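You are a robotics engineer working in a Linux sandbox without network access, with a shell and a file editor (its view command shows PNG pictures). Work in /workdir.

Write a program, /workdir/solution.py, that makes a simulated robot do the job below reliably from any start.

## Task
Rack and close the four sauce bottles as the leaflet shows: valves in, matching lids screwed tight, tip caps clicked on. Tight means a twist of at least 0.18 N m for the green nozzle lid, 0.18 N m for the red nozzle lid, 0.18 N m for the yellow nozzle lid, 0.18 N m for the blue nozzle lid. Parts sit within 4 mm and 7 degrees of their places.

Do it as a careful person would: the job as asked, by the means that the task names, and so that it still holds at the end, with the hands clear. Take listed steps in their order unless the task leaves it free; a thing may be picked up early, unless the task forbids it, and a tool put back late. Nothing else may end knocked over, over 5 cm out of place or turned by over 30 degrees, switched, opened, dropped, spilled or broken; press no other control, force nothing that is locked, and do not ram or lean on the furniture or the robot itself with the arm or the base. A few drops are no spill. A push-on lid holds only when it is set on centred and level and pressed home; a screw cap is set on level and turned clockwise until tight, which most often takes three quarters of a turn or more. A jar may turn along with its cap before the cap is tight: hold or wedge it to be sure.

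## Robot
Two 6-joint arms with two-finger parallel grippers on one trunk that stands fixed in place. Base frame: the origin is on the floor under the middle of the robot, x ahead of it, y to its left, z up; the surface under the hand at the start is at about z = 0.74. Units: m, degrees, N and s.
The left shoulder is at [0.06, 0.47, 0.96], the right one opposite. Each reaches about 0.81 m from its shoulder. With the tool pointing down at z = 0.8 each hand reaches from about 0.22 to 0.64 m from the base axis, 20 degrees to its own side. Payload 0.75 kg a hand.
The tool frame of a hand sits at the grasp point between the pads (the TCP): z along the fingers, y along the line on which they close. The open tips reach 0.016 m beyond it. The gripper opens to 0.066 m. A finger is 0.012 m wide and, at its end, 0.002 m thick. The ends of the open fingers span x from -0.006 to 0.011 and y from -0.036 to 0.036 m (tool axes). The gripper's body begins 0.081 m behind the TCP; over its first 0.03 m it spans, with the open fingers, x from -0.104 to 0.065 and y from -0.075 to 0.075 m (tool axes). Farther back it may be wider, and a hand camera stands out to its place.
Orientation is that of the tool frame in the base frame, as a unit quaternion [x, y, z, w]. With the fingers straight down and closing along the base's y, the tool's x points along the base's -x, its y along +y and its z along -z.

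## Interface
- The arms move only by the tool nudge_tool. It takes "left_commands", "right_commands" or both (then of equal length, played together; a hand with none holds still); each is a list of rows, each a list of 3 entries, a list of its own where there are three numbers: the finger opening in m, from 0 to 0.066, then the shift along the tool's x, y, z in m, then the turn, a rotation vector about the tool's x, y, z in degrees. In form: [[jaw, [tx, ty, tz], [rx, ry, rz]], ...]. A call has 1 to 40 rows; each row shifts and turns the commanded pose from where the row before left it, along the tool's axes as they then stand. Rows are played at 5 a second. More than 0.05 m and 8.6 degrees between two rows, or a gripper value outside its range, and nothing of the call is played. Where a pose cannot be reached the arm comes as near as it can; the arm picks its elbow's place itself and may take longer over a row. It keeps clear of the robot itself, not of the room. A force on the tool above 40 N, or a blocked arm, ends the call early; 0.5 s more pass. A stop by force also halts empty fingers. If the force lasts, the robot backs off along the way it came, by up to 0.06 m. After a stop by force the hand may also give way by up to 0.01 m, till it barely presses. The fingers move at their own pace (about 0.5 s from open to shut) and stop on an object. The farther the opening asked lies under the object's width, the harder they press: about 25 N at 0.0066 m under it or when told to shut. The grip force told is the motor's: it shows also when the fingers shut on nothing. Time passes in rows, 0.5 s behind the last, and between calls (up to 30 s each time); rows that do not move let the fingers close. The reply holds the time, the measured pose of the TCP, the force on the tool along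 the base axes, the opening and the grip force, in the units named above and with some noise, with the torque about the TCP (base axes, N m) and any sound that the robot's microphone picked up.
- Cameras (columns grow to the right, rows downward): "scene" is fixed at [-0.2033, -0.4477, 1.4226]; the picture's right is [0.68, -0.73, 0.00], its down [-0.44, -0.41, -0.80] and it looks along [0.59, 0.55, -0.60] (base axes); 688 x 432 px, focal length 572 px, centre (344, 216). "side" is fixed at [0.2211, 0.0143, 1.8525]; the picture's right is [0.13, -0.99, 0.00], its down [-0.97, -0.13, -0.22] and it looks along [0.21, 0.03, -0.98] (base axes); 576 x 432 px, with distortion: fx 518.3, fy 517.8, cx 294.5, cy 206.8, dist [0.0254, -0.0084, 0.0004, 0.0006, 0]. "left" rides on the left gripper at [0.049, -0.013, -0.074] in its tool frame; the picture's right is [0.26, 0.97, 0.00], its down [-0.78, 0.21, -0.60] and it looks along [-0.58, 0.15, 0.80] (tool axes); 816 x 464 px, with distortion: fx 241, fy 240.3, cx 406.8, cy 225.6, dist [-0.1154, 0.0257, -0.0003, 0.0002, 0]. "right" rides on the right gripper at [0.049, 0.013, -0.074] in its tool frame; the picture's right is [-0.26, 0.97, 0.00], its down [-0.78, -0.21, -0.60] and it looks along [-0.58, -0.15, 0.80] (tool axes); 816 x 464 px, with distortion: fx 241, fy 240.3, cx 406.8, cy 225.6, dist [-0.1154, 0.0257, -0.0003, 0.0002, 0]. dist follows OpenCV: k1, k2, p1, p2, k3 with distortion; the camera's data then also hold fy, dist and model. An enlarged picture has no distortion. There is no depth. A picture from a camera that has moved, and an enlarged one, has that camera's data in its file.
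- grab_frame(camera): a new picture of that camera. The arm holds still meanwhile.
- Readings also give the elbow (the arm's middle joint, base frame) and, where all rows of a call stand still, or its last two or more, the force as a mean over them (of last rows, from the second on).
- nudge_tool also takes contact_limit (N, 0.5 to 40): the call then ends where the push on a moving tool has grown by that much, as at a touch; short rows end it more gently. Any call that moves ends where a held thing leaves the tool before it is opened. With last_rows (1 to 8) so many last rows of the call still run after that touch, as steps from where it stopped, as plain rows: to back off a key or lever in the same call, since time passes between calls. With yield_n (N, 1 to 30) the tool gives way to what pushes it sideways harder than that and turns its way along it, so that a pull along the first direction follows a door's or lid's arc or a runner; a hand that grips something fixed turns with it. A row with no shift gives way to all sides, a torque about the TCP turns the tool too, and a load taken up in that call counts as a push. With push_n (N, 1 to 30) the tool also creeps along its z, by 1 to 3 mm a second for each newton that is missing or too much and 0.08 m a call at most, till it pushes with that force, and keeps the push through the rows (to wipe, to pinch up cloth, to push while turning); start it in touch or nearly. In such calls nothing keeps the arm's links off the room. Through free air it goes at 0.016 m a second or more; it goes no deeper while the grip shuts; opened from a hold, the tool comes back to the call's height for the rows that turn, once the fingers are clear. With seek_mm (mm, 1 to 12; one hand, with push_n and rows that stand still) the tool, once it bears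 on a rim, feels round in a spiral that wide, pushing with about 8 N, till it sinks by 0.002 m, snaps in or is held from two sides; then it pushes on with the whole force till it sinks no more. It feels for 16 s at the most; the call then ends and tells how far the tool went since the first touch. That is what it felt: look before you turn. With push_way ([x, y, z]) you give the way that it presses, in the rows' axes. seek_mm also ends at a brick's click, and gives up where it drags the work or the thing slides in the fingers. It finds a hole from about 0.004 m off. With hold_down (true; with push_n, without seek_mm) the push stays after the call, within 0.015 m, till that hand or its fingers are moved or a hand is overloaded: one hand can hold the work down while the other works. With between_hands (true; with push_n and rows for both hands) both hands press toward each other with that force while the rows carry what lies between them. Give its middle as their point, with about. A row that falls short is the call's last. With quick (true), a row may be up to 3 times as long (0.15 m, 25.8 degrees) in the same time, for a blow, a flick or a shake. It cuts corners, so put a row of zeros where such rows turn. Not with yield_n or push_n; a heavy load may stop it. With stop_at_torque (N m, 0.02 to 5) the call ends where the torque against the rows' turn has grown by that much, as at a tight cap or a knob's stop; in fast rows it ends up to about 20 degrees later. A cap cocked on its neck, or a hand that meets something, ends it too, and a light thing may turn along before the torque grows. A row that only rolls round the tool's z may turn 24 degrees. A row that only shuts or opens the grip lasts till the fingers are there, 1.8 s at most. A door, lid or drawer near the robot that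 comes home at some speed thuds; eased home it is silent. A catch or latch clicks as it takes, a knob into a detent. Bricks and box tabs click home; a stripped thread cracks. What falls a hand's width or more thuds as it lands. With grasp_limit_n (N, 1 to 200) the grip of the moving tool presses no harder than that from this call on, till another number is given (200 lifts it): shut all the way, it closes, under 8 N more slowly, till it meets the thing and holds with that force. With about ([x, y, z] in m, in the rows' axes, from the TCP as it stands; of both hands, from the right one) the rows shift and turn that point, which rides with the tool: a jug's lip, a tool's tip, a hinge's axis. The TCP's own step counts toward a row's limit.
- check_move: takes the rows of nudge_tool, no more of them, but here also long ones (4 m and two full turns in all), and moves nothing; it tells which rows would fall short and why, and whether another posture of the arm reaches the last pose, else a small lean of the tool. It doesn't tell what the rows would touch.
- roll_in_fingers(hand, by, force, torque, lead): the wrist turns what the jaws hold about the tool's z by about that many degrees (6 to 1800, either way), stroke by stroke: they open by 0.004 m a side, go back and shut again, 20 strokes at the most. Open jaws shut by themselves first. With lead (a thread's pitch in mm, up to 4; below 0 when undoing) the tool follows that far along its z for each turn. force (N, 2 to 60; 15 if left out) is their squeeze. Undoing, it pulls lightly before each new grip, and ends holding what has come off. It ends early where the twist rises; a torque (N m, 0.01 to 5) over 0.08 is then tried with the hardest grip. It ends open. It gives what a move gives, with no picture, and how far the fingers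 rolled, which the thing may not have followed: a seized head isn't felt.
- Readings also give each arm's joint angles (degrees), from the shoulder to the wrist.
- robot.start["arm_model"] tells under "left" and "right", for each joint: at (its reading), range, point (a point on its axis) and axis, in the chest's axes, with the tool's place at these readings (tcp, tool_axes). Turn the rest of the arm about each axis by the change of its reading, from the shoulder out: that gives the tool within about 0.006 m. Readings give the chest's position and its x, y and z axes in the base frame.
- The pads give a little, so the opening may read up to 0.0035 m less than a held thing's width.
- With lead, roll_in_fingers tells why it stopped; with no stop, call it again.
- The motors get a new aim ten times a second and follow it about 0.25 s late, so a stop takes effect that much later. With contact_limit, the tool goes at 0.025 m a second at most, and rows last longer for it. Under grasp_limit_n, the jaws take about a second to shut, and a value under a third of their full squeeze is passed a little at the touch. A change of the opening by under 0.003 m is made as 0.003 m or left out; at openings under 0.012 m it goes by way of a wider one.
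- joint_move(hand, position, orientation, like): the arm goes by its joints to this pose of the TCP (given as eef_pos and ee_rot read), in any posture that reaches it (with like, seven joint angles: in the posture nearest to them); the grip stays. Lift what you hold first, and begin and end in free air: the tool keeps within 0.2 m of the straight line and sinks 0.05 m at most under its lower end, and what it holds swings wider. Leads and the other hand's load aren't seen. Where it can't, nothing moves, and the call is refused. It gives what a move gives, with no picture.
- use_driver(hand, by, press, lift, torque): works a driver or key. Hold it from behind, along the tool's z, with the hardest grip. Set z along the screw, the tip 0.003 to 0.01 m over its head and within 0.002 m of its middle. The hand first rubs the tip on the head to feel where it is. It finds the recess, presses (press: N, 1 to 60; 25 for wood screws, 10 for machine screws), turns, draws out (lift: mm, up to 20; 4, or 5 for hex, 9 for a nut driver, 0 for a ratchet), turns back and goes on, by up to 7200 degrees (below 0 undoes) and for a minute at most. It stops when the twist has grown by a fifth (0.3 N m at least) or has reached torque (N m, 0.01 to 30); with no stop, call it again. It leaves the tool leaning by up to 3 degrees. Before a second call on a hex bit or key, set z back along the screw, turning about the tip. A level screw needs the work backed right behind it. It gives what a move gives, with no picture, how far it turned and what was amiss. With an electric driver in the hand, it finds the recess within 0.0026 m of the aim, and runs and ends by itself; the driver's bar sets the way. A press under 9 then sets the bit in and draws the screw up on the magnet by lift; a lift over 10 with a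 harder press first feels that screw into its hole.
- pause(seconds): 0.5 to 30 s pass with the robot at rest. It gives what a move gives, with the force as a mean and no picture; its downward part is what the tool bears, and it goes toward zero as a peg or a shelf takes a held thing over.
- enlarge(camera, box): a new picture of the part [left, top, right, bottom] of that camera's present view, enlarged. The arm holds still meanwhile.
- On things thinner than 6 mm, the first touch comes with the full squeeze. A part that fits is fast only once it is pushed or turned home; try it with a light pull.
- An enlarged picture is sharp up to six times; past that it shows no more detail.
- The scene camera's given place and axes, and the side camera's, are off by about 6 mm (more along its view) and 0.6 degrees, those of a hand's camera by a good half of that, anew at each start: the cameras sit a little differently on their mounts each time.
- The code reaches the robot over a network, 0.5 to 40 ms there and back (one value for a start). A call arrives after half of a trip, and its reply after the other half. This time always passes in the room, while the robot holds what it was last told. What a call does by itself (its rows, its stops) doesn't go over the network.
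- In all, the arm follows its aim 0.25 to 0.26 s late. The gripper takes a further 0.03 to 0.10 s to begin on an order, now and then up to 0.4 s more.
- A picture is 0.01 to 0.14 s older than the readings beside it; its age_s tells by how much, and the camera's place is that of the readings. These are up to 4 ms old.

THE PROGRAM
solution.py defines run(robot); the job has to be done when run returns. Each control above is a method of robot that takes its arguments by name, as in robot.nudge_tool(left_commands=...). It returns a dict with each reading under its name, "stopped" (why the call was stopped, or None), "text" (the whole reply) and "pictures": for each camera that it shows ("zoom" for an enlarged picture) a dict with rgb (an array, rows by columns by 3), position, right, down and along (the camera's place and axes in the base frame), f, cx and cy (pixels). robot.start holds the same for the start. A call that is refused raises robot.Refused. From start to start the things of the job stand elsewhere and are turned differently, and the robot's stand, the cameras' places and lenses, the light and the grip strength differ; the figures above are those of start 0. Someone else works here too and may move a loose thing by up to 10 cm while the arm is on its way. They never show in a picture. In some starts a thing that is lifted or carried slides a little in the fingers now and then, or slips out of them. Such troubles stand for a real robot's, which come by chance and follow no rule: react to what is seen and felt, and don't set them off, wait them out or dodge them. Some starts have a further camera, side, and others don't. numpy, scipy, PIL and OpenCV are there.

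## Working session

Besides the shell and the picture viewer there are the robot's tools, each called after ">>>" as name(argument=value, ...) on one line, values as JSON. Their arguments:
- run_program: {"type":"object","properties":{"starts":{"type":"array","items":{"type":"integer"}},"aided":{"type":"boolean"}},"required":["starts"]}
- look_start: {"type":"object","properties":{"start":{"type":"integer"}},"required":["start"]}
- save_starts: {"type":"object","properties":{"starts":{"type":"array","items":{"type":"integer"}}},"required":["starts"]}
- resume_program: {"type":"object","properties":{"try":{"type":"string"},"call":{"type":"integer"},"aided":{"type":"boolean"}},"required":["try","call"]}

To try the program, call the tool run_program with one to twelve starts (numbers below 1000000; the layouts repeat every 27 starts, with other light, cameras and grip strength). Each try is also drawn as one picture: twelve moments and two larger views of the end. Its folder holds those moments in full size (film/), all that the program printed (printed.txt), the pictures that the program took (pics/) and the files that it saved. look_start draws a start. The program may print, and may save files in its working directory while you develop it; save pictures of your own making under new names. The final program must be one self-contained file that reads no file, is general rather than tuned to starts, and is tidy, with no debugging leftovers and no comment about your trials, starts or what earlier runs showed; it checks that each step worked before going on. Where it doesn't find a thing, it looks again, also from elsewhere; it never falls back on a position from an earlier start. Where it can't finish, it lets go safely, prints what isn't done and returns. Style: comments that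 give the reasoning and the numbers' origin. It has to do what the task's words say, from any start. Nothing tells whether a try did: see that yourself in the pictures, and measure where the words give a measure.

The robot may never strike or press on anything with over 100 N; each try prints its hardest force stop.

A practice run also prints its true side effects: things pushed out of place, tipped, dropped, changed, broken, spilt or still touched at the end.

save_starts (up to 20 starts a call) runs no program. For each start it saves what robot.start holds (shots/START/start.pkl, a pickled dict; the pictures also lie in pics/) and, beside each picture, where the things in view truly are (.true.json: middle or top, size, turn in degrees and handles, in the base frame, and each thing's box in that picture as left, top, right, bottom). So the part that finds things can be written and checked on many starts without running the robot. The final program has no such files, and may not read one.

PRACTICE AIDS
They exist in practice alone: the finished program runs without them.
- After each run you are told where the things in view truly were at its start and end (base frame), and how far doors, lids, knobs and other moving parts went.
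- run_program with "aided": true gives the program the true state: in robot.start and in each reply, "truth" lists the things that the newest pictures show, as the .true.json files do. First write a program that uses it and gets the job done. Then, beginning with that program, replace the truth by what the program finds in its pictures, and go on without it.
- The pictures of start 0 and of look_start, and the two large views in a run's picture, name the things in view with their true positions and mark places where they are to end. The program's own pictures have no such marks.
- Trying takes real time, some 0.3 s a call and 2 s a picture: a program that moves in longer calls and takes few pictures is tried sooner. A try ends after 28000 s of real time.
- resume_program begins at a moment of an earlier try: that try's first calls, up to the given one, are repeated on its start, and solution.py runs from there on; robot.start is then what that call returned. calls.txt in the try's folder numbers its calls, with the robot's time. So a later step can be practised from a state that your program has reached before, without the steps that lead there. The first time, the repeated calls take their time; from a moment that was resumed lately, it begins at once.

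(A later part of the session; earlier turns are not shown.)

```bash
cd /workdir && cat src/g_bench.py src/h_work.py
```

```text
# ------------------------------------------------------------------ the bench

KINDS = ("plate", "bottle", "valve", "lid", "cap")
# Where each arm looks from: x and y from the rack's middle (y toward its own side), height,
# heading (toward its own side) and tilt. The poses differ in every joint, so that the
# pictures tell the joints' errors apart, and together they cover that half of the table.
LOOKOUTS = [(-0.13, 0.10, 0.99, -20, 12), (-0.17, 0.02, 0.96, -15, 35), (-0.16, 0.15, 0.95, -50, 45),
            (-0.06, 0.18, 0.97, -65, 22), (-0.10, 0.03, 0.96, 15, 20), (-0.24, 0.05, 1.02, -25, 0),
            (-0.22, 0.30, 1.04, 0, 10), (0.0, 0.27, 1.04, -5, 18), (-0.03, 0.40, 1.06, -75, 15)]
# More of them, steeply from above, for a part that the others do not show.
OVERHEADS = [(x, y, 1.0, heading, 10) for x, y, heading in (
    (-0.2, 0.0, -60), (-0.2, 0.15, 0), (-0.2, 0.33, -90), (-0.08, 0.3, 40), (0.05, 0.25, -20),
    (0.14, 0.33, -60), (-0.02, 0.12, -40), (-0.12, 0.2, -110))]
# The least share of its edges that far views must show of a part; a cap is only a few pixels wide.
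PLAIN = {"bottle": 0.4, "valve": 0.35, "lid": 0.45, "cap": 0.2}
# A near picture shows half or more of the edges of a part that is there, a third of one that is not.
SEEN = 0.4


class Bench:
    """The arms, what is known of the things on the table, and the looking that it comes from."""

    def __init__(self, robot):
        self.arms = [Arm(robot, hand) for hand in HANDS]
        self.plate = Thing("plate", pose())
        self.parts = [self.plate] + [Thing(kind, pose(), "orange" if kind == "valve" else colour)
                                     for kind in KINDS[1:] for colour in COLOURS]
        # The things whose places are known, and those that a glance has wrongly taken for gone.
        self.things, self.trusted = [], {}
        self.furniture = FURNITURE
        self.sightings = []
        self.rack = self.leaflet = None

    def lost(self):
        return [part for part in self.parts if part not in self.things]

    def loose(self):
        held = [arm.held for arm in self.arms]
        return [part for part in self.parts if part in self.things and part.on is None and part not in held]

    def lose(self, *parts):
        self.things = [thing for thing in self.things if thing not in parts]
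        for part in parts:
            part.on, part.done = None, False

    def bodies(self, but=()):
        for arm in self.arms:
            if arm.held:
                arm.held.frame = arm.tool @ arm.in_hand
        return bodies_of(self.things, but)

    # Getting about.

    def other(self, arm):
        return self.arms[1 - self.arms.index(arm)]

    def in_reach(self, arm, goal):
        """The goal, drawn toward the shoulder as far as is needed."""
        inward = unit((arm.chain.shoulder - goal[:3, 3]) * [1, 1, 0])
        poses = np.array([pose(inward * pull) @ goal for pull in np.arange(0, 0.25, 0.01)])
        return poses[(posture(arm, poses)[2] > 0.012).argmax()]

    def home(self, arm):
        """High on the arm's own side, out of the other's way."""
        return pose((0.36, 0.42 * arm.side, 1.09), tool_axes(-10 * arm.side, 10))

    def gaps(self, arm):
        """A function that tells the arm's clearance at poses."""
        obstacles = self.bodies([arm.held]) + self.furniture
        held = (arm.held, arm.in_hand) if arm.held else None
        return lambda poses: clearance(arm, poses, arm.jaw or arm.width, obstacles, held, self.other(arm))

    def travel(self, arm, goal):
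        corners = route(arm.tool, goal, self.gaps(arm), self.rack.place[:2] + EDGES if arm.held else None)
        if corners is None:
            raise Trouble(f"the {arm.hand} arm finds no free way to {goal[:3, 3].round(3)}")
        arm.move(*corners)
        if apart(arm.tool, goal)[0] > 0.015:
            raise Trouble(f"the {arm.hand} arm did not get to {goal[:3, 3].round(3)}")

    def rise(self, arm, least=0.0):
        """Go straight up, by at least so much, until the hand is clear of all things."""
        poses = np.array([raised(arm.tool, lift) for lift in np.arange(least, least + 0.09, 0.005)])
        best = np.minimum(self.gaps(arm)(poses), 0.01).argmax()
        if best or least:
            arm.move(self.in_reach(arm, poses[best]) if posture(arm, poses)[2][best] < 0 else poses[best], step=0.02)

    def park(self, arm):
        if apart(arm.tool, self.home(arm))[0] > 0.03:
            self.travel(arm, self.home(arm))

    # Looking from afar.

    def sight(self, view, thing, reach, frame=None):
        """Note where a view shows a thing that may be off by reach; tells whether it does."""
        self.sightings = [s for s in self.sightings if s[:2] != (view, thing)]
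        spread = spread_of(thing, max(reach, 3 * MM), max(reach, 3 * MM), max(reach / 0.003, 1))
        fit = fit_thing(view, thing, self.bodies([thing]), reach, spread, frame)
        if fit.share > 0.5 and fit.count > 15:
            fit.frame = inv(view.eye) @ fit.frame
            self.sightings.append((view, thing, fit))
            return True
        return False

    def sight_rack(self, view):
        return any(self.sight(view, self.rack, 0.012, frame) for frame in racks_by_labels(view)[:1])

    def sight_all(self, views, things, reach):
        """Sight the things in the views that are near enough to them, and fit everything anew."""
        for thing, view in itertools.product(things, views):
            if np.linalg.norm(thing.place - view.eye[:3, 3]) < 0.55:
                self.sight(view, thing, reach)
        adjust(self.arms, self.sightings)
        for view in views:
            view.arm.place_view(view)

    def find_rack(self):
        for arm, x, y in itertools.product(self.arms, (0.34, 0.27, 0.41), (0.12, 0.2)):
            arm.move(self.in_reach(arm, pose((x, y * arm.side, 1.05), tool_axes(-15 * arm.side, 15))))
            view = arm.view()
            view.balance(BARE)
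            for frame in racks_by_labels(view)[:1]:
                self.rack = Thing("rack", level(*frame[:2, 3]))
                if self.sight_rack(view):
                    self.things.append(self.rack)
                    return
            arm.move(self.home(arm))
        raise Trouble("the rack's base is not to be seen")

    def look_around(self, arm, lookouts):
        """Yield the arm's views from those lookouts that it can get to."""
        self.park(self.other(arm))
        for x, y, z, heading, tilt in lookouts:
            place = (max(self.rack.place[0] + x, 0.27), self.rack.place[1] + y * arm.side, z)
            goals = np.array([self.in_reach(arm, pose(place + UP * lift, tool_axes(heading * arm.side, tilt)))
                              for lift in (0, 0.03, 0.06)])
            free = self.gaps(arm)(goals) > 0.03
            if free.any():
                # Before the leaflet is found, the straight legs between the lookouts are the safe ones.
                self.travel(arm, goals[free.argmax()]) if self.leaflet else arm.move(goals[free.argmax()])
                yield arm.view()

    def chart(self, views):
        return Chart(views, self.rack.place[:2] + (0.01, 0.03), (0.31, 0.45))

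    def detect(self, chart, kind):
        """Place the lost parts of a kind where the chart's views show them; gives those found."""
        wanted = [part for part in self.lost() if part.kind == kind]
        if not wanted:
            return []
        if kind == "plate":
            score, self.plate.frame = find_plate(chart, self.bodies())
            # The row of holes scores about 0.65.
            self.things += wanted * (score > 0.4)
        elif kind == "bottle":
            rims = chart.rings(BOTTLE.height, 19.5 * MM, self.leaflet.placed())
            # Rim and outline together score over 1.1 for a bottle and under 0.9 for anything else.
            found = [part for vote, share, part in self.candidates(chart, rims, wanted[0], 8) if vote + share > 0.98]
            found = found[:len(wanted)]
            misses = [sauce_misses(chart.views, bottle, self.bodies() + bodies_of(found, [bottle])) for bottle in found]
            for part, bottle in zip(min(itertools.permutations(wanted, len(found)), key=lambda order: sum(
                    miss[COLOURS.index(part.colour)] for miss, part in zip(misses, order))), found):
                part.frame = bottle.frame
                self.things.append(part)
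        else:
            for colour, votes in chart.discs({part.colour for part in wanted}, wanted[0].shape.radius, self.bodies()).items():
                own = [part for part in wanted if part.colour == colour]
                found = [part for vote, _, part in self.candidates(chart, votes, own[0], len(own) + 4) if vote > 0.35]
                for part, seen in zip(own, found):
                    part.frame = seen.frame
                    self.things.append(part)
        return [part for part in wanted if part in self.things]

    def candidates(self, chart, votes, like, count):
        """Vote, share of edges seen, and a stand-in, for the peaks where such a part may stand; best first."""
        found = []
        for vote, place in chart.peaks(votes, count, like.shape.radius + 0.02):
            part = like.at(level(*place))
            taken = [np.linalg.norm((thing.place - place)[:2]) < thing.shape.radius for thing in self.things if thing.round]
            if vote > 0.2 and not any(taken):
                found.append((vote, evidence(chart.views, part, self.bodies()), part))
        return sorted((entry for entry in found if entry[1] > PLAIN[like.kind]), key=lambda entry: -entry[0] * (entry[1] + 0.2))

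    def survey(self):
        """Find the rack, calibrate the arms on it, and then on each further thing that is found."""
        for arm in self.arms:
            arm.anchor()
        play({arm: arm.aims(spaced([arm.tool, self.in_reach(arm, raised(arm.tool, max(0, 1.05 - arm.tool[2, 3]))),
                                    self.home(arm)])) for arm in self.arms})
        self.find_rack()
        views = []
        for arm in self.arms:
            own = []
            for view in self.look_around(arm, LOOKOUTS):
                own.append(view)
                view.balance(BARE)
                if self.sight_rack(view):
                    adjust(self.arms, self.sightings)
            arm.move(self.home(arm))
            arm.picture.gains = np.median([view.gains for view in own], axis=0)
            fit_mount(arm, own)
            adjust(self.arms, self.sightings)
            views += own
        self.take_stock(views)

    def take_stock(self, views):
        """Find all things in the views, the large ones first, since they hide the small ones."""
        self.sight_all(views, [self.rack], 0.008)
        chart = self.chart(views)
        self.sight_all(views, [self.rack] + self.detect(chart, "plate"), 0.005)
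        self.leaflet = Thing("leaflet", find_leaflet(views, self.rack))
        self.things.append(self.leaflet)
        self.sight_all(views, self.detect(chart, "bottle"), 0.004)
        for kind in ("lid", "valve", "cap"):
            self.sight_all(views, self.detect(chart, kind), 0)
        self.furniture = FURNITURE + [(block, pose(self.rack.place * [1, 1, 0])) for block, _ in NEIGHBOURS]

    def seek(self):
        """Look for the lost parts, first with the arm on whose side they were, then from elsewhere."""
        before = {part: part.place.copy() for part in self.lost()}
        side = sum(place[1] - self.rack.place[1] for place in before.values())
        views = []
        for lookouts, arm in itertools.product((LOOKOUTS, OVERHEADS), sorted(self.arms, key=lambda arm: -arm.side * side)):
            if self.lost():
                views += self.look_around(arm, lookouts)
                for kind in ("plate", "bottle", "lid", "valve", "cap"):
                    self.detect(self.chart(views), kind)
        self.trusted.update({part: place for part, place in before.items() if np.linalg.norm(part.place - place) < 0.01})

    # Looking from near by.

    def look(self, arm, thing, reach, spread, points=None, view=None, frame=None):
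        """Fit a thing as this arm sees it now, in an enlarged picture of it or of some points of it."""
        self.bodies()
        points = thing.corners() if points is None else points
        view = view or arm.zoom(np.vstack([points + shift for shift in reach * np.r_[np.eye(3), -np.eye(3)]]))
        return fit_thing(view, thing, self.bodies([thing]), reach, spread, frame)

    def locate(self, arm, part, reach, view=None):
        """Correct the place of a part that stands upright; one that is not seen there is lost."""
        for reach, view in ((reach, view), (0.012, None)):
            fit = self.look(arm, part, reach, spread_of(part, reach, 3 * MM, 0.4), view=view)
            if fit.share > SEEN:
                part.frame = level(*fit.frame[:3, 3])
                return
        self.lose(part)
        raise Trouble(f"the {part.name} is not seen where it was")

    def gone(self, view, part):
        """Whether a view that has a clear sight of a loose part's place shows it empty."""
        shape, blockers = part.shape, self.bodies([part])
        points = carry(part.frame, shape.skin * [0.4, 0.4, 0.6] if part.round else shape.skin)
        clear = in_sight(view, points, view.blockers + blockers, 4 * MM) & view.inside(view.project(points), 20)
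        other, sight = self.other(view.arm), part.place - view.eye[:3, 3]
        middles, radii = arm_balls(other, other.tool[None], other.jaw)
        if clear.mean() < 0.7 or np.linalg.norm(sight) > 0.36 or any(
                np.linalg.norm(np.cross(middles[0] - view.eye[:3, 3], unit(sight)), axis=1) < radii + 0.03):
            return False
        if part.kind in ("bottle", "plate"):
            return fit_thing(view, part, blockers, 5 * MM, spread_of(part, 5 * MM, 3 * MM, 1)).share < 0.3
        return view.sample(view.mask(part.colour), view.project(points[clear])).mean() < 0.2

    def glance(self, arm):
        """A wide picture, in which the loose parts nearby must still be where they were."""
        view = arm.view()
        gone = [part for part in self.loose()
                if np.linalg.norm(part.place - self.trusted.get(part, 0)) > 0.01 and self.gone(view, part)]
        if gone:
            self.lose(*gone)
            raise Trouble("no longer where it was: " + ", ".join(part.name for part in gone))
        return view


# ------------------------------------------------------------- choosing grips

# The point of the pads that holds things, in the tool's frame.
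PAD = np.array([4.5, 0, 11]) * MM
TILTS, HEADINGS = np.arange(0, 61, 5), np.arange(-180, 180, 10)
# Room around the hand: the least that will do, enough to look no further, and all that is of use.
LEAST, ENOUGH, AMPLE = 2.5 * MM, 7 * MM, 15 * MM


class Handling:
    """How a kind of part is handled, in mm: how high on it the pads take it, their opening for
    that and the width that they then read; the height of its seat on the thing below, how far
    above that it begins to enter, and how far above it is clear of that thing; its weight in N."""

    def __init__(self, height, jaw, width, seat, entry, clear, weight=0.0):
        self.height, self.jaw, self.width, self.seat, self.entry, self.clear = (
            np.array([height, jaw, width, seat, entry, clear]) * MM)
        self.weight = weight


# A bottle is taken by its neck, a valve by its stem, a lid by its nozzle's cone. A bottle's seat is
# the base, under the plate; a lid's is where it rests on the thread before it is turned.
HANDLING = {"bottle": Handling(126, 62, 41.2, -42.5, 52.5, 66, 2.0), "valve": Handling(19, 32, 12.5, 125.3, 8.7, 21),
            "lid": Handling(26, 40, 24.2, 127, 9.2, 31), "cap": Handling(12, 34, 14.8, 43.5, 9.4, 21)}
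# A tight lid's foot on its bottle.
TIGHT_AT = 120.5 * MM


def grip_pose(place, heading, tilt):
    axes = tool_axes(heading, tilt)
    return pose(place - axes @ PAD, axes)


GRIP_POSES = np.array([grip_pose(np.zeros(3), heading, tilt) for tilt in TILTS for heading in HEADINGS])


def headroom(part):
    """How far above its grip the fingers wait: over the part, and over a lid that may stand beside it."""
    height = HANDLING[part.kind].height
    return max(part.shape.height - height + 0.014, TABLE + LID.height + 0.012 - part.place[2] - height)


def cone_height(tilt):
    """The height of PAD on a lid when the fingertips' lower corners all but rest on its top (17.8 mm)."""
    return (17.8 + 5 * np.cos(np.radians(tilt)) + 4.15 * np.sin(np.radians(tilt)) + 1.5) * MM


def off_bearing(arm, place):
    """Degrees by which each heading differs from the way from the arm's shoulder to a place."""
    x, y, _ = place - arm.chain.shoulder
    return np.abs((HEADINGS - np.degrees(np.arctan2(y, x)) + 180) % 360 - 180)


class Grips:
    """The room that each tilt and heading leaves an arm at a place, and the best heading for each tilt."""

    def __init__(self, arm, place, room):
        self.arm, self.place = arm, place
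        # Where there is room anyway, a hand that points away from its shoulder is the steadiest.
        liking = np.where(off_bearing(arm, place) < 95, room - 3e-5 * off_bearing(arm, place), -2)
        self.headings, self.liking = HEADINGS[liking.argmax(1)], liking.max(1)
        self.room = room[np.arange(len(TILTS)), liking.argmax(1)]


class Move:
    """The best way for one arm to take a part at one place and set it at another. The part stays
    upright, so the tilt is the same at both; near 20 degrees the camera sees the work best."""

    def __init__(self, take, put):
        liking = (np.minimum(take.liking, put.liking) + 0.2 * np.maximum(take.liking, put.liking)
                  - 5e-5 * np.abs(TILTS - 20))
        k = liking.argmax()
        self.arm, self.tilt, self.liking, self.room = take.arm, TILTS[k], liking[k], min(take.room[k], put.room[k])
        self.take_heading, self.put_heading, self.place = take.headings[k], put.headings[k], put.place


def best_move(takes, puts):
    return max(map(Move, takes, puts), key=lambda move: move.liking)


class Planner(Bench):
    """Chooses arms, grips and places."""

    def stack(self, place):
        return [thing for thing in self.things if thing.round and np.linalg.norm((thing.place - place)[:2]) < 0.015]

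    def room(self, arm, poses, jaw, rise, but):
        """The room at each pose and up to rise above it. The fingertips have to come near the table, so that
        only counts for the hand's body; a nearly straight arm is unsteady, so its reach to spare counts too."""
        obstacles = self.bodies(but) + self.furniture[1:]
        gaps = [clearance(arm, raised(poses, lift), jaw, obstacles) for lift in np.linspace(0, rise, 3)]
        body = (poses[:, 2, :3] @ BODY_BALLS[:, :3].T - BODY_BALLS[:, 3]).min(1) + poses[:, 2, 3] - TABLE
        return np.min([*gaps, body, 0.6 * posture(arm, poses)[2]], axis=0).clip(max=AMPLE)

    def grips(self, part, place, rise, but=()):
        """Each arm's grips on the part, were it at that place."""
        how = HANDLING[part.kind]
        poses, but = pose(place + UP * how.height) @ GRIP_POSES, [part, *but, *self.stack(place)]
        return [Grips(arm, place, self.room(arm, poses, how.jaw, rise, but).reshape(len(TILTS), -1)) for arm in self.arms]

    def takes(self, part, place=None, but=()):
        place = part.place if place is None else place
        return self.grips(part, place, headroom(part.at(pose(place))), but)

    def spots(self, part, near):
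        """Free places for a part, well within the table's edges and 0.035 m apart, the nearest first."""
        grid = np.array(list(itertools.product(np.arange(-0.23, 0.17, 0.01), np.arange(-0.32, 0.38, 0.01), [0])))
        grid = grid + self.rack.place * [1, 1, 0] + UP * TABLE
        free = np.min([shape.distance(carry(inv(at), grid + UP * 0.005))
                       for shape, at in self.bodies([part]) + self.furniture[1:]], axis=0)
        grid = grid[free > part.shape.radius + 0.035]
        while len(grid):
            spot = grid[np.linalg.norm((grid - near)[:, :2], axis=1).argmin()]
            grid = grid[np.linalg.norm(grid - spot, axis=1) > 0.035]
            yield spot

    def plan(self, part, seat, but=()):
        """The room on a part's way to its seat, and the first move of that way: to the seat itself,
        or to a spot where either arm can take it anew."""
        takes, puts = self.takes(part, but=but), self.grips(part, seat, HANDLING[part.kind].clear, but)
        move = best_move(takes, puts)
        best = (move.room, move)
        # A second move has its own risk, so it has to give 2 mm more room.
        hope = min(max(grips.room.max() for grips in both) for both in (takes, puts)) - 2 * MM
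        between_arms = np.array([max(0.33, self.rack.place[0] - 0.2), 0, TABLE])
        for spot in itertools.islice(self.spots(part, between_arms), 10):
            if best[0] >= min(ENOUGH, hope):
                break
            there = self.takes(part, spot, but)
            move = best_move(takes, there)
            best = max(best, (min(move.room, best_move(there, puts).room) - 2 * MM, move), key=lambda entry: entry[0])
        return best

    def in_the_way(self, room_without, places):
        """The loose parts near these places that have to go for room_without(parts) to be enough."""
        def distance(part):
            return min(np.linalg.norm((part.place - place)[:2]) for place in places)

        away = sorted((part for part in self.loose() if part.round and 0.01 < distance(part) < 0.25), key=distance)
        wanted = min(ENOUGH, room_without(away)) - 2 * MM
        for part in away[::-1]:
            if room_without([other for other in away if other is not part]) >= wanted:
                away.remove(part)
        return away

    def aside(self, part, room_without, others):
        """A move that takes a part to the nearest spot where it is in nobody's way."""
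        takes, frame, wanted = self.takes(part), part.frame, min(ENOUGH, room_without([part] + others)) - 2 * MM
        for spot in itertools.islice(self.spots(part, part.place), 60):
            part.frame = level(*spot)
            helps = room_without(others) >= wanted
            part.frame = frame
            if helps:
                move = best_move(takes, self.takes(part, spot))
                if move.room >= max(LEAST, min(ENOUGH, max(grips.room.max() for grips in takes)) - 2 * MM):
                    return move
        raise Trouble(f"the {part.name} is in the way, and there is no place for it")

    def plate_way(self):
        """The plate's poses: lifted, before the pins, over them (7 mm above their tips), and on the posts."""
        seat = self.rack.frame @ pose((0, 0, BASE.height + POST.profile[1, 1]))
        over = raised(seat, 0.026)
        return raised(self.plate.frame, over[2, 3] - self.plate.place[2]), pose((-0.03, 0, 0)) @ over, over, seat

    def plate_grips(self, but=()):
        """The room on the plate's way, and for each arm its grip across the tab at its own end."""
        corners = [self.plate.frame, *self.plate_way()]
        way = np.concatenate([along(a, b) for a, b in zip(corners, corners[1:])])
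        but = [self.plate, self.rack, *but]
        skin = np.vstack([carry(frame, PLATE.skin) for frame in way])
        rooms, grips = [shape.distance(carry(inv(at), skin)).min() for shape, at in self.bodies(but)], {}
        for arm in self.arms:
            choices = np.array([grip_pose(np.array([0, arm.side * 0.164, 0.008]), -90 * arm.side, tilt) for tilt in TILTS])
            room = self.room(arm, (way[:, None] @ choices).reshape(-1, 4, 4), TAB_JAW, 0.03, but)
            room = room.reshape(len(way), -1).min(0)
            best = (room - 5e-5 * np.abs(TILTS - 25)).argmax()
            rooms.append(room[best])
            grips[arm] = choices[best]
        return min(rooms), grips

    def strokes(self, lid):
        """The arm, the tilt, and the first and last heading that turn a lid farthest in one clockwise stroke."""
        headings, found = np.arange(175, -180, -5), []
        for arm, tilt in itertools.product(self.arms, TILTS):
            poses = np.array([grip_pose(lid.place + UP * (cone_height(tilt) - 0.006), h, tilt) for h in headings])
            free = self.room(arm, poses, HANDLING["lid"].jaw, 0.012, self.stack(lid.place)) > 5 * MM
            ends = np.flatnonzero(np.diff(np.r_[False, free, False])).reshape(-1, 2)
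            for first, last in zip(headings[ends[:, 0]], headings[ends[:, 1] - 1]):
                # Over more than 120 degrees the arm's errors would drag the bottle about.
                half = min(first - last, 120) / 2
                # An upright hand presses with less strain on its wrist.
                found.append((half - 0.25 * tilt, arm, tilt, (first + last) / 2 + half, (first + last) / 2 - half))
        found = [entry for entry in found if entry[3] - entry[4] >= 20]
        if not found:
            raise Trouble(f"no arm has room to turn the {lid.name}")
        return max(found, key=lambda entry: entry[0])[1:]


# The plate's tabs are 30 mm wide.
TAB, TAB_JAW = 0.0298, 0.052
```

```bash
cd /workdir && cat src/i_job.py
```

```text
# -------------------------------------------------------------------- the job

# The middle slots come first, while the outer ones still leave the hands room.
ORDER = ("red", "yellow", "green", "blue")
TRIES = 6
# Where a part is offered to its seat: where that is seen, twice, and then around it.
OFFERS = [np.zeros(3)] * 2 + [1.6 * MM * np.array([np.cos(a), np.sin(a), 0]) for a in np.radians([0, 180, 60, 240, 120, 300])]
# Pressed down, a bottle resists a twist with about 0.009 N m for each N: 12 N keep it still while
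# its lid runs down the thread, and with 26 N it only turns along well past the 0.18 N m asked.
LIGHT_PRESS, HARD_PRESS = 12.0, 26.0
# How much more than on the free thread the wrist must read for a lid to count as tight.
TWIST = 0.19


def holding(arm, place, heading):
    """The tool's pose with the held part upright at a place."""
    return level(*place, np.radians(heading)) @ inv(arm.in_hand)


def foot(arm):
    return carry(arm.tool, arm.in_hand[:3, 3])


def holds(arm):
    """Whether the fingers stand as far apart as the held part is wide."""
    kind = arm.held.kind
    return abs(arm.width - (TAB if kind == "plate" else HANDLING[kind].width)) < 6 * MM


def ramp(arm, goal, first, last):
    """Aims that change a downward push by 3 N a row; a sudden one would overshoot."""
    pushes = np.linspace(first, last, int(abs(last - first) / 3) + 2)[1:]
    return arm.aims([goal] * len(pushes), -np.outer(pushes, UP))


def plate_end(arm, frame):
    return carry(frame, list(itertools.product((-0.036, 0.036), (0.1 * arm.side, 0.18 * arm.side), (0, 0.01))))


class Job(Planner):
    """The steps of the leaflet, each with its check."""

    def part(self, kind, colour):
        return next(part for part in self.parts if (part.kind, part.colour) == (kind, colour))

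    def carrier(self, kind, colour):
        """The thing that takes a part, and the seat in that thing's frame."""
        seat = np.array([0, SLOTS[COLOURS.index(colour)] * (kind == "bottle"), HANDLING[kind].seat])
        return self.plate if kind == "bottle" else self.part("lid" if kind == "cap" else "bottle", colour), seat

    def seated(self, kind, colour):
        """The part of that kind that has been set on at that colour's slot, or None."""
        return next((part for part in self.parts if part.kind == kind and part.on is self.carrier(kind, colour)[0]
                     and part.colour in (colour, "orange")), None)

    def is_done(self, kind, colour):
        part = self.plate if kind == "plate" else self.seated(kind, colour)
        return part is not None and part.done

    # Taking and setting down.

    def look_held(self, arm):
        """Find how the part sits in the fingers. They centre it between them, but it may slide or swivel."""
        part = arm.held
        for reach, swivel in ((3 * MM, 2), (10 * MM, 8)):
            if not holds(arm):
                raise Trouble(f"the {part.name} is not in the fingers")
            spread = np.r_[reach, 1 * MM, reach, np.radians([0.8, swivel, 0.005])]
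            fit = self.look(arm, part, reach, spread)
            if fit.share > SEEN:
                arm.in_hand = inv(arm.tool) @ fit.frame
                return
        raise Trouble(f"the {part.name} is not seen in the fingers")

    def grasp(self, arm, part, tilt, heading):
        how = HANDLING[part.kind]

        def grip(lift=0.0):
            return grip_pose(part.place + UP * (how.height + lift), heading, tilt)

        self.park(self.other(arm))
        arm.jaw = how.jaw
        self.travel(arm, grip(headroom(part)))
        self.locate(arm, part, 6 * MM, self.glance(arm))
        arm.move(grip(headroom(part) - 0.005), grip(), step=0.015)
        self.locate(arm, part, 3 * MM)
        arm.settle(grip(), PAD, 1 * MM, 1 * MM)
        arm.grip(0.0, still=2)
        if abs(arm.width - how.width) > 4 * MM:
            raise Trouble(f"the fingers shut to {arm.width} m on the {part.name}")

    def fetch(self, part, move):
        arm = move.arm
        self.grasp(arm, part, move.tilt, move.take_heading)
        arm.held, arm.source, arm.load = part, (part.place.copy(), move.take_heading), HANDLING[part.kind].weight
        arm.in_hand = inv(arm.tool) @ level(*part.place, np.radians(move.take_heading))
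        arm.in_hand[1, 3] = 0
        self.rise(arm, 0.02)
        self.look_held(arm)

    def lower(self, arm, place, heading):
        """Lower the held part to a place where it is borne; aim 2 mm deeper, so that it does touch."""
        play({arm: arm.aims(spaced([arm.tool, holding(arm, place - UP * 2 * MM, heading)], 0.012))})

    def unload(self, arm):
        """From here on the part is borne by what it stands on, though the fingers are still shut."""
        arm.held.frame, arm.held, arm.load = level(*foot(arm)), None, 0.0

    def withdraw(self, arm, part):
        """Open, rise, and see that the part stands where it was left."""
        arm.jaw = HANDLING[part.kind].jaw
        play({arm: arm.aims([arm.tool])}, still=2)
        self.rise(arm, 0.02)
        self.locate(arm, part, 4 * MM)

    def set_down(self, arm, place, heading):
        part = arm.held
        self.travel(arm, holding(arm, place + UP * 0.02, heading))
        self.glance(arm)
        self.look_held(arm)
        self.lower(arm, place, heading)
        self.unload(arm)
        self.withdraw(arm, part)

    def make_room(self, room_without, places):
        away = self.in_the_way(room_without, places)
        while away:
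            part = away.pop(0)
            move = self.aside(part, room_without, away)
            self.fetch(part, move)
            self.set_down(move.arm, move.place, move.put_heading)

    # The plate. Its two holes fit their pins to 0.75 mm, so each hand guides its own end.

    def carry_plate(self, *frames):
        arms = [arm for arm in self.arms if arm.held]
        ends = [arm.tool @ arm.in_hand for arm in arms]
        way = spaced([between(ends[0], ends[-1], 0.5), *frames], 0.02, 3)
        play({arm: arm.aims([frame @ inv(arm.in_hand) for frame in way]) for arm in arms})

    def look_at_end(self, arm, frame, reach, degrees):
        """The plate's pose as this arm sees its own end."""
        spread = spread_of(self.plate, reach, 3 * MM, degrees)
        fit = self.look(arm, self.plate, reach, spread, plate_end(arm, frame), frame=frame)
        if fit.share < SEEN:
            self.lose(self.plate)
            raise Trouble("the plate is not seen where it was")
        return fit.frame

    def release_plate(self):
        for arm in self.arms:
            arm.held, arm.load, arm.jaw = None, 0.0, TAB_JAW
        play({arm: arm.aims([arm.tool]) for arm in self.arms}, still=2)
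        play({arm: arm.aims(spaced([arm.tool, raised(arm.tool, 0.03)], 0.02)) for arm in self.arms})

    def take_plate(self):
        ends = carry(self.plate.frame, np.outer(POSTS, [0, 1, 0]))
        if self.plate_grips()[0] < 5 * MM:
            self.make_room(lambda but: self.plate_grips(but)[0], [self.plate.place, self.rack.place, *ends])
        room, grips = self.plate_grips()
        if room < LEAST:
            raise Trouble("the hands have no room at the plate")
        for arm in self.arms:
            arm.jaw = TAB_JAW
            self.travel(arm, raised(self.plate.frame @ grips[arm], 0.03))
            self.glance(arm)
        seen = {arm: self.look_at_end(arm, self.plate.frame, 6 * MM, 0.6) for arm in self.arms}
        play({arm: arm.aims(spaced([arm.tool, raised(seen[arm] @ grips[arm], 0.018), seen[arm] @ grips[arm]], 0.012))
              for arm in self.arms})
        for arm in self.arms:
            arm.settle(seen[arm] @ grips[arm], PAD, 1 * MM)
            arm.jaw = 0.0
        play({arm: [] for arm in self.arms}, still=2)
        for arm in self.arms:
            arm.held, arm.in_hand, arm.load = self.plate, inv(arm.tool) @ seen[arm], 0.6

    def hang_plate(self, before, seat):
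        """See both holes and both pins, and lower the one onto the other; tells whether both went on."""
        self.carry_plate(before)
        holes, pins = {}, {}
        for arm in self.arms:
            if not holds(arm):
                raise Trouble(f"the plate is not in the {arm.hand} hand")
            arm.in_hand = inv(arm.tool) @ self.look_at_end(arm, arm.tool @ arm.in_hand, 4 * MM, 2)
            post = self.rack.placed()[1 + self.arms.index(arm)][1]
            fit = self.look(arm, self.rack, 4 * MM, spread_of(self.rack, 4 * MM, 3 * MM, 0.4),
                            carry(post, POST.corners * [3, 2, 1.1]))
            if fit.share < SEEN:
                raise Trouble("the rack's posts are not seen where they were")
            holes[arm] = carry(arm.in_hand, (0, arm.side * POSTS[0], 0))
            pins[arm] = carry(fit.frame @ inv(self.rack.frame) @ seat, (0, arm.side * POSTS[0], 0))

        def bring(height):
            aims = {}
            for arm in self.arms:
                goal = seat @ inv(arm.in_hand)
                goal[:3, 3] += pins[arm] + UP * height - carry(goal, holes[arm])
                aims[arm] = arm.aims(spaced([arm.tool, goal], 0.01))
            play(aims)
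            return max(carry(arm.tool, holes[arm])[2] - pins[arm][2] for arm in self.arms)

        # The pins stand 18.5 mm over the posts.
        for height in (0.026, 0.022, 0.022):
            bring(height)
        if bring(0.011) < 0.015 and bring(-0.003) < 0.003:
            return True
        bring(0.026)
        return False

    def mount_plate(self):
        if self.plate not in self.things:
            raise Trouble("the plate is not to be seen")
        self.take_plate()
        origin = level(*self.plate.place[:2], yaw=np.arctan2(self.plate.frame[1, 0], self.plate.frame[0, 0]))
        lifted, before, _, seat = self.plate_way()
        try:
            self.carry_plate(lifted)
            if not any(self.hang_plate(before, seat) for _ in range(4)):
                raise Trouble("the plate does not go onto the pins")
        except Trouble:
            for arm in self.arms:
                arm.held = arm.held if holds(arm) else None
            if any(arm.held for arm in self.arms):
                self.carry_plate(raised(self.plate.frame, max(0, lifted[2, 3] - self.plate.place[2])), lifted, origin)
            self.release_plate()
            self.lose(self.plate)
            raise
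        self.release_plate()
        self.plate.frame, self.plate.on = seat, self.rack
        for arm in self.arms:
            off = plate_end(arm, self.look_at_end(arm, seat, 4 * MM, 1)) - plate_end(arm, seat)
            if np.linalg.norm(off.mean(0)) > 7 * MM:
                raise Trouble("the plate does not lie on its posts")
        self.plate.done = True

    # The round parts.

    def find_seat(self, arm, carrier, seat, entry):
        """Where this arm sees the seat: straight under the mouth, since that is what the part must meet."""
        mouth = seat + UP * entry
        near = carrier.shape.skin[np.linalg.norm(carrier.shape.skin - mouth, axis=1) < (0.07 if carrier.round else 0.11)]
        for reach in (4 * MM, 8 * MM):
            fit = self.look(arm, carrier, reach, spread_of(carrier, reach, 3 * MM, 0.6), carry(carrier.frame, near))
            if fit.share > SEEN:
                if carrier.round:
                    self.shift_stack(carrier, carry(fit.frame, mouth) - carry(carrier.frame, mouth))
                return carry(fit.frame, mouth) - UP * entry
        raise Trouble(f"the {carrier.name} is not seen where it was")

    def shift_stack(self, part, shift):
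        for thing in self.stack(part.place):
            thing.frame = pose(shift) @ thing.frame

    def insert(self, arm, carrier, seat, heading):
        """Offer the held part to its seat until it goes in, and lower it there; gives the seat's place."""
        part = arm.held
        how = HANDLING[part.kind]
        self.travel(arm, holding(arm, carry(carrier.frame, seat) + UP * how.clear, heading))
        for offer in OFFERS:
            self.look_held(arm)
            place = self.find_seat(arm, carrier, seat, how.entry)
            mouth = place + offer + UP * how.entry
            ready = holding(arm, mouth + UP * 3.5 * MM, heading)
            arm.move(ready, step=0.01)
            arm.settle(ready, arm.in_hand[:3, 3], 0.6 * MM)
            # An aim 6.5 mm past a rim presses on it with no more than about 7 N.
            play({arm: arm.aims(spaced([arm.tool, holding(arm, mouth - UP * 6.5 * MM, heading)], 0.005))})
            if foot(arm)[2] < mouth[2] - 3.2 * MM:
                self.lower(arm, np.r_[foot(arm)[:2], place[2] + (part.kind == "cap") * 2 * MM], heading)
                self.look_held(arm)
                if np.linalg.norm(foot(arm) - place) < 5 * MM and lean(arm.tool @ arm.in_hand) < 7:
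                    return place
            arm.move(raised(arm.tool, place[2] + how.clear - foot(arm)[2]), step=0.015)
        raise Trouble(f"the {part.name} does not go onto the {carrier.name}")

    def set_on(self, part, move, carrier, seat):
        arm = move.arm
        arm.heard = ""
        try:
            place = self.insert(arm, carrier, seat, move.put_heading)
            self.unload(arm)
        except Trouble:
            # A part that slips out right over its seat may well have dropped into it.
            place = carry(carrier.frame, seat)
            if holds(arm) or np.linalg.norm((foot(arm) - place)[:2]) > 0.008:
                raise
            arm.held, arm.load, part.frame = None, 0.0, level(*place)
        part.on = carrier
        clicked = part.kind == "cap" and arm.width > 0.008 and self.click(arm)
        self.withdraw(arm, part)
        off = part.place - place
        if np.hypot(*off[:2]) > 4 * MM or abs(off[2]) > 4 * MM:
            part.on = None
            raise Trouble(f"the {part.name} is seen {off.round(4)} m off its seat")
        part.done = clicked or part.kind in ("bottle", "valve")

    def bring(self, kind, colour, patient):
        """Bring a part to its seat, by way of the table where no single grip will do."""
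        carrier, seat = self.carrier(kind, colour)
        for _ in range(4):
            parts = [part for part in self.loose() if part.kind == kind and part.colour in (colour, "orange")]
            if not parts:
                self.seek()
                raise Trouble(f"no {kind} for the {colour} slot is to be seen")
            place = carry(carrier.frame, seat)
            plans = [(part, *self.plan(part, place)) for part in parts]
            part, room, move = max(plans, key=lambda plan: min(plan[1], ENOUGH) + ENOUGH / 2 * (plan[2].place is place)
                                   - 0.002 * np.linalg.norm(plan[0].place - place))
            if room < (ENOUGH - 2 * MM if patient else LEAST):
                if patient:
                    return
                self.make_room(lambda but: self.plan(part, place, but)[0], [part.place, place])
                room, move = self.plan(part, place)
                if room <= 0:
                    raise Trouble(f"no hand has room for the {part.name}")
            self.fetch(part, move)
            if move.place is place:
                return self.set_on(part, move, carrier, seat)
            self.set_down(move.arm, move.place, move.put_heading)

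    def click(self, arm):
        """Press the cap in the fingers home, each time harder; tells whether it was heard to snap."""
        goal, push = raised(arm.tool, -1 * MM), 0
        for harder in (17, 24, 31):
            if "snap" not in arm.heard:
                play({arm: ramp(arm, goal, push, harder)}, still=2)
                push = harder
        play({arm: ramp(arm, arm.tool, push, 0)})
        return "snap" in arm.heard

    def press_cap(self, cap):
        takes = self.takes(cap)
        move = best_move(takes, takes)
        self.grasp(move.arm, cap, move.tilt, move.take_heading)
        move.arm.heard = ""
        cap.done = self.click(move.arm)
        self.withdraw(move.arm, cap)

    def stroke(self, arm, grip, first, last, press, readings):
        """Take the lid by its cone with the fingertips on its top, press, turn, and let go. Gives the
        twist at so many headings on the way."""
        play({arm: arm.aims([grip(first, 2 * MM), grip(first)], -2 * UP)})
        arm.grip(0.0, still=2)
        if abs(arm.width - HANDLING["lid"].width) > 4 * MM:
            raise Trouble(f"the fingers shut to {arm.width} m on a lid's cone")
        aims, twists = ramp(arm, grip(first), 2, press), []
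        for a, b in itertools.pairwise(np.linspace(first, last, readings + 1)):
            headings = np.linspace(a, b, int((a - b) / 6) + 2)[1:]
            play({arm: aims + arm.aims([grip(heading) for heading in headings], -press * UP)}, still=0)
            aims = []
            twists.append(arm.moment[2])
        play({arm: ramp(arm, arm.tool, press, 1)}, still=0)
        arm.jaw = HANDLING["lid"].jaw
        play({arm: arm.aims([arm.tool])})
        return twists

    def screw(self, lid):
        """Turn a lid down stroke by stroke until the twist has grown and the lid sits low on its bottle."""
        arm, tilt, first, last = self.strokes(lid)
        middle, span, bottle = (first + last) / 2, first - last, lid.on

        def grip(heading, lift=0.0):
            return grip_pose(lid.place + UP * (cone_height(tilt) + lift), heading, tilt)

        def swing(a, b):
            play({arm: arm.aims([grip(heading, 5 * MM) for heading in np.linspace(a, b, int(abs(a - b) / 7) + 2)])})

        self.park(self.other(arm))
        arm.jaw = HANDLING["lid"].jaw
        self.travel(arm, grip(middle, 0.04))
        self.follow(arm, lid)
        arm.move(grip(middle, 5 * MM), step=0.015)
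        swing(middle, first)
        hard = []
        # The thread takes about 560 degrees; the twist on its first part is the wrist's own friction.
        for _ in range(int(1100 / span) + 1):
            self.follow(arm, lid)
            if lid.turned + span <= 480:
                lid.free += self.stroke(arm, grip, first, last, LIGHT_PRESS, 1 + (span > 60))
            else:
                hard += self.stroke(arm, grip, first, last, lid.press, max(int(span / 18), 1))
            lid.turned += span
            if len(hard) >= 4 and np.mean(hard[-4:]) - np.median(lid.free[:6]) > TWIST:
                break
            swing(last, first)
        else:
            raise Trouble(f"the {lid.name} does not get tight")
        swing(last, middle)
        self.rise(arm, 0.02)
        self.follow(arm, lid)
        height = lid.place[2] - self.find_seat(arm, bottle, UP * TIGHT_AT, 0)[2]
        if abs(height) > 3 * MM:
            raise Trouble(f"the {lid.name} sticks {height:.4f} m above its seat")
        lid.done = True

    def follow(self, arm, lid):
        """See where a lid stands now; its bottle has some play in the rack and goes with it."""
        for reach in (4 * MM, 8 * MM):
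            fit = self.look(arm, lid, reach, spread_of(lid, reach, 3 * MM, 1))
            if fit.share > SEEN:
                shift = fit.frame[:3, 3] - lid.place
                self.shift_stack(lid, shift * [1, 1, 0])
                lid.frame = raised(lid.frame, shift[2])
                return
        raise Trouble(f"the {lid.name} is not seen on its bottle")

    def assemble(self, kind, colour, patient):
        if kind == "plate":
            return self.mount_plate()
        if self.seated(kind, colour) is None:
            self.bring(kind, colour, patient)
        part = self.seated(kind, colour)
        if part is not None and not part.done:
            self.screw(part) if kind == "lid" else self.press_cap(part)

    # The whole.

    def let_go(self, arm):
        """Put back what the arm holds, open, and go up clear of everything."""
        arm.anchor()
        if arm.held and not holds(arm):
            self.lose(arm.held)
            arm.held, arm.load = None, 0.0
        if arm.held:
            self.rise(arm)
            self.set_down(arm, *arm.source)
        arm.jaw = min(OPEN, max(arm.jaw, arm.width + 0.016))
        play({arm: arm.aims([arm.tool])}, still=2)
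        self.rise(arm, max(0.02, 0.95 - arm.tool[2, 3]))

    def recover(self):
        known = list(self.things)
        for arm in self.arms:
            for _ in range(3):
                try:
                    self.let_go(arm)
                    self.park(arm)
                    break
                except Trouble as trouble:
                    print(trouble)
        return known

    def work(self):
        self.survey()
        self.seek()
        for kind, below in zip(KINDS, (None, *KINDS)):
            for attempt, colour in itertools.product(range(TRIES), ORDER):
                if self.is_done(kind, colour) or below and not self.is_done(below, colour):
                    continue
                lost = self.lost()
                try:
                    self.assemble(kind, colour, attempt == 0)
                except Trouble as trouble:
                    print(trouble)
                    self.recover()
                    if set(self.lost()) - set(lost):
                        self.seek()
        for arm in self.arms:
            self.park(arm)


def run(robot):
    job = Job(robot)
    try:
        job.work()
    except Trouble as trouble:
        print(trouble)
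        job.recover()
    missing = [f"{colour} {kind}" for kind in KINDS[1:] for colour in COLOURS if not job.is_done(kind, colour)]
    print("Not done: " + ", ".join(["plate"] * (not job.plate.done) + missing) if missing else "All four bottles are racked and closed.")
```

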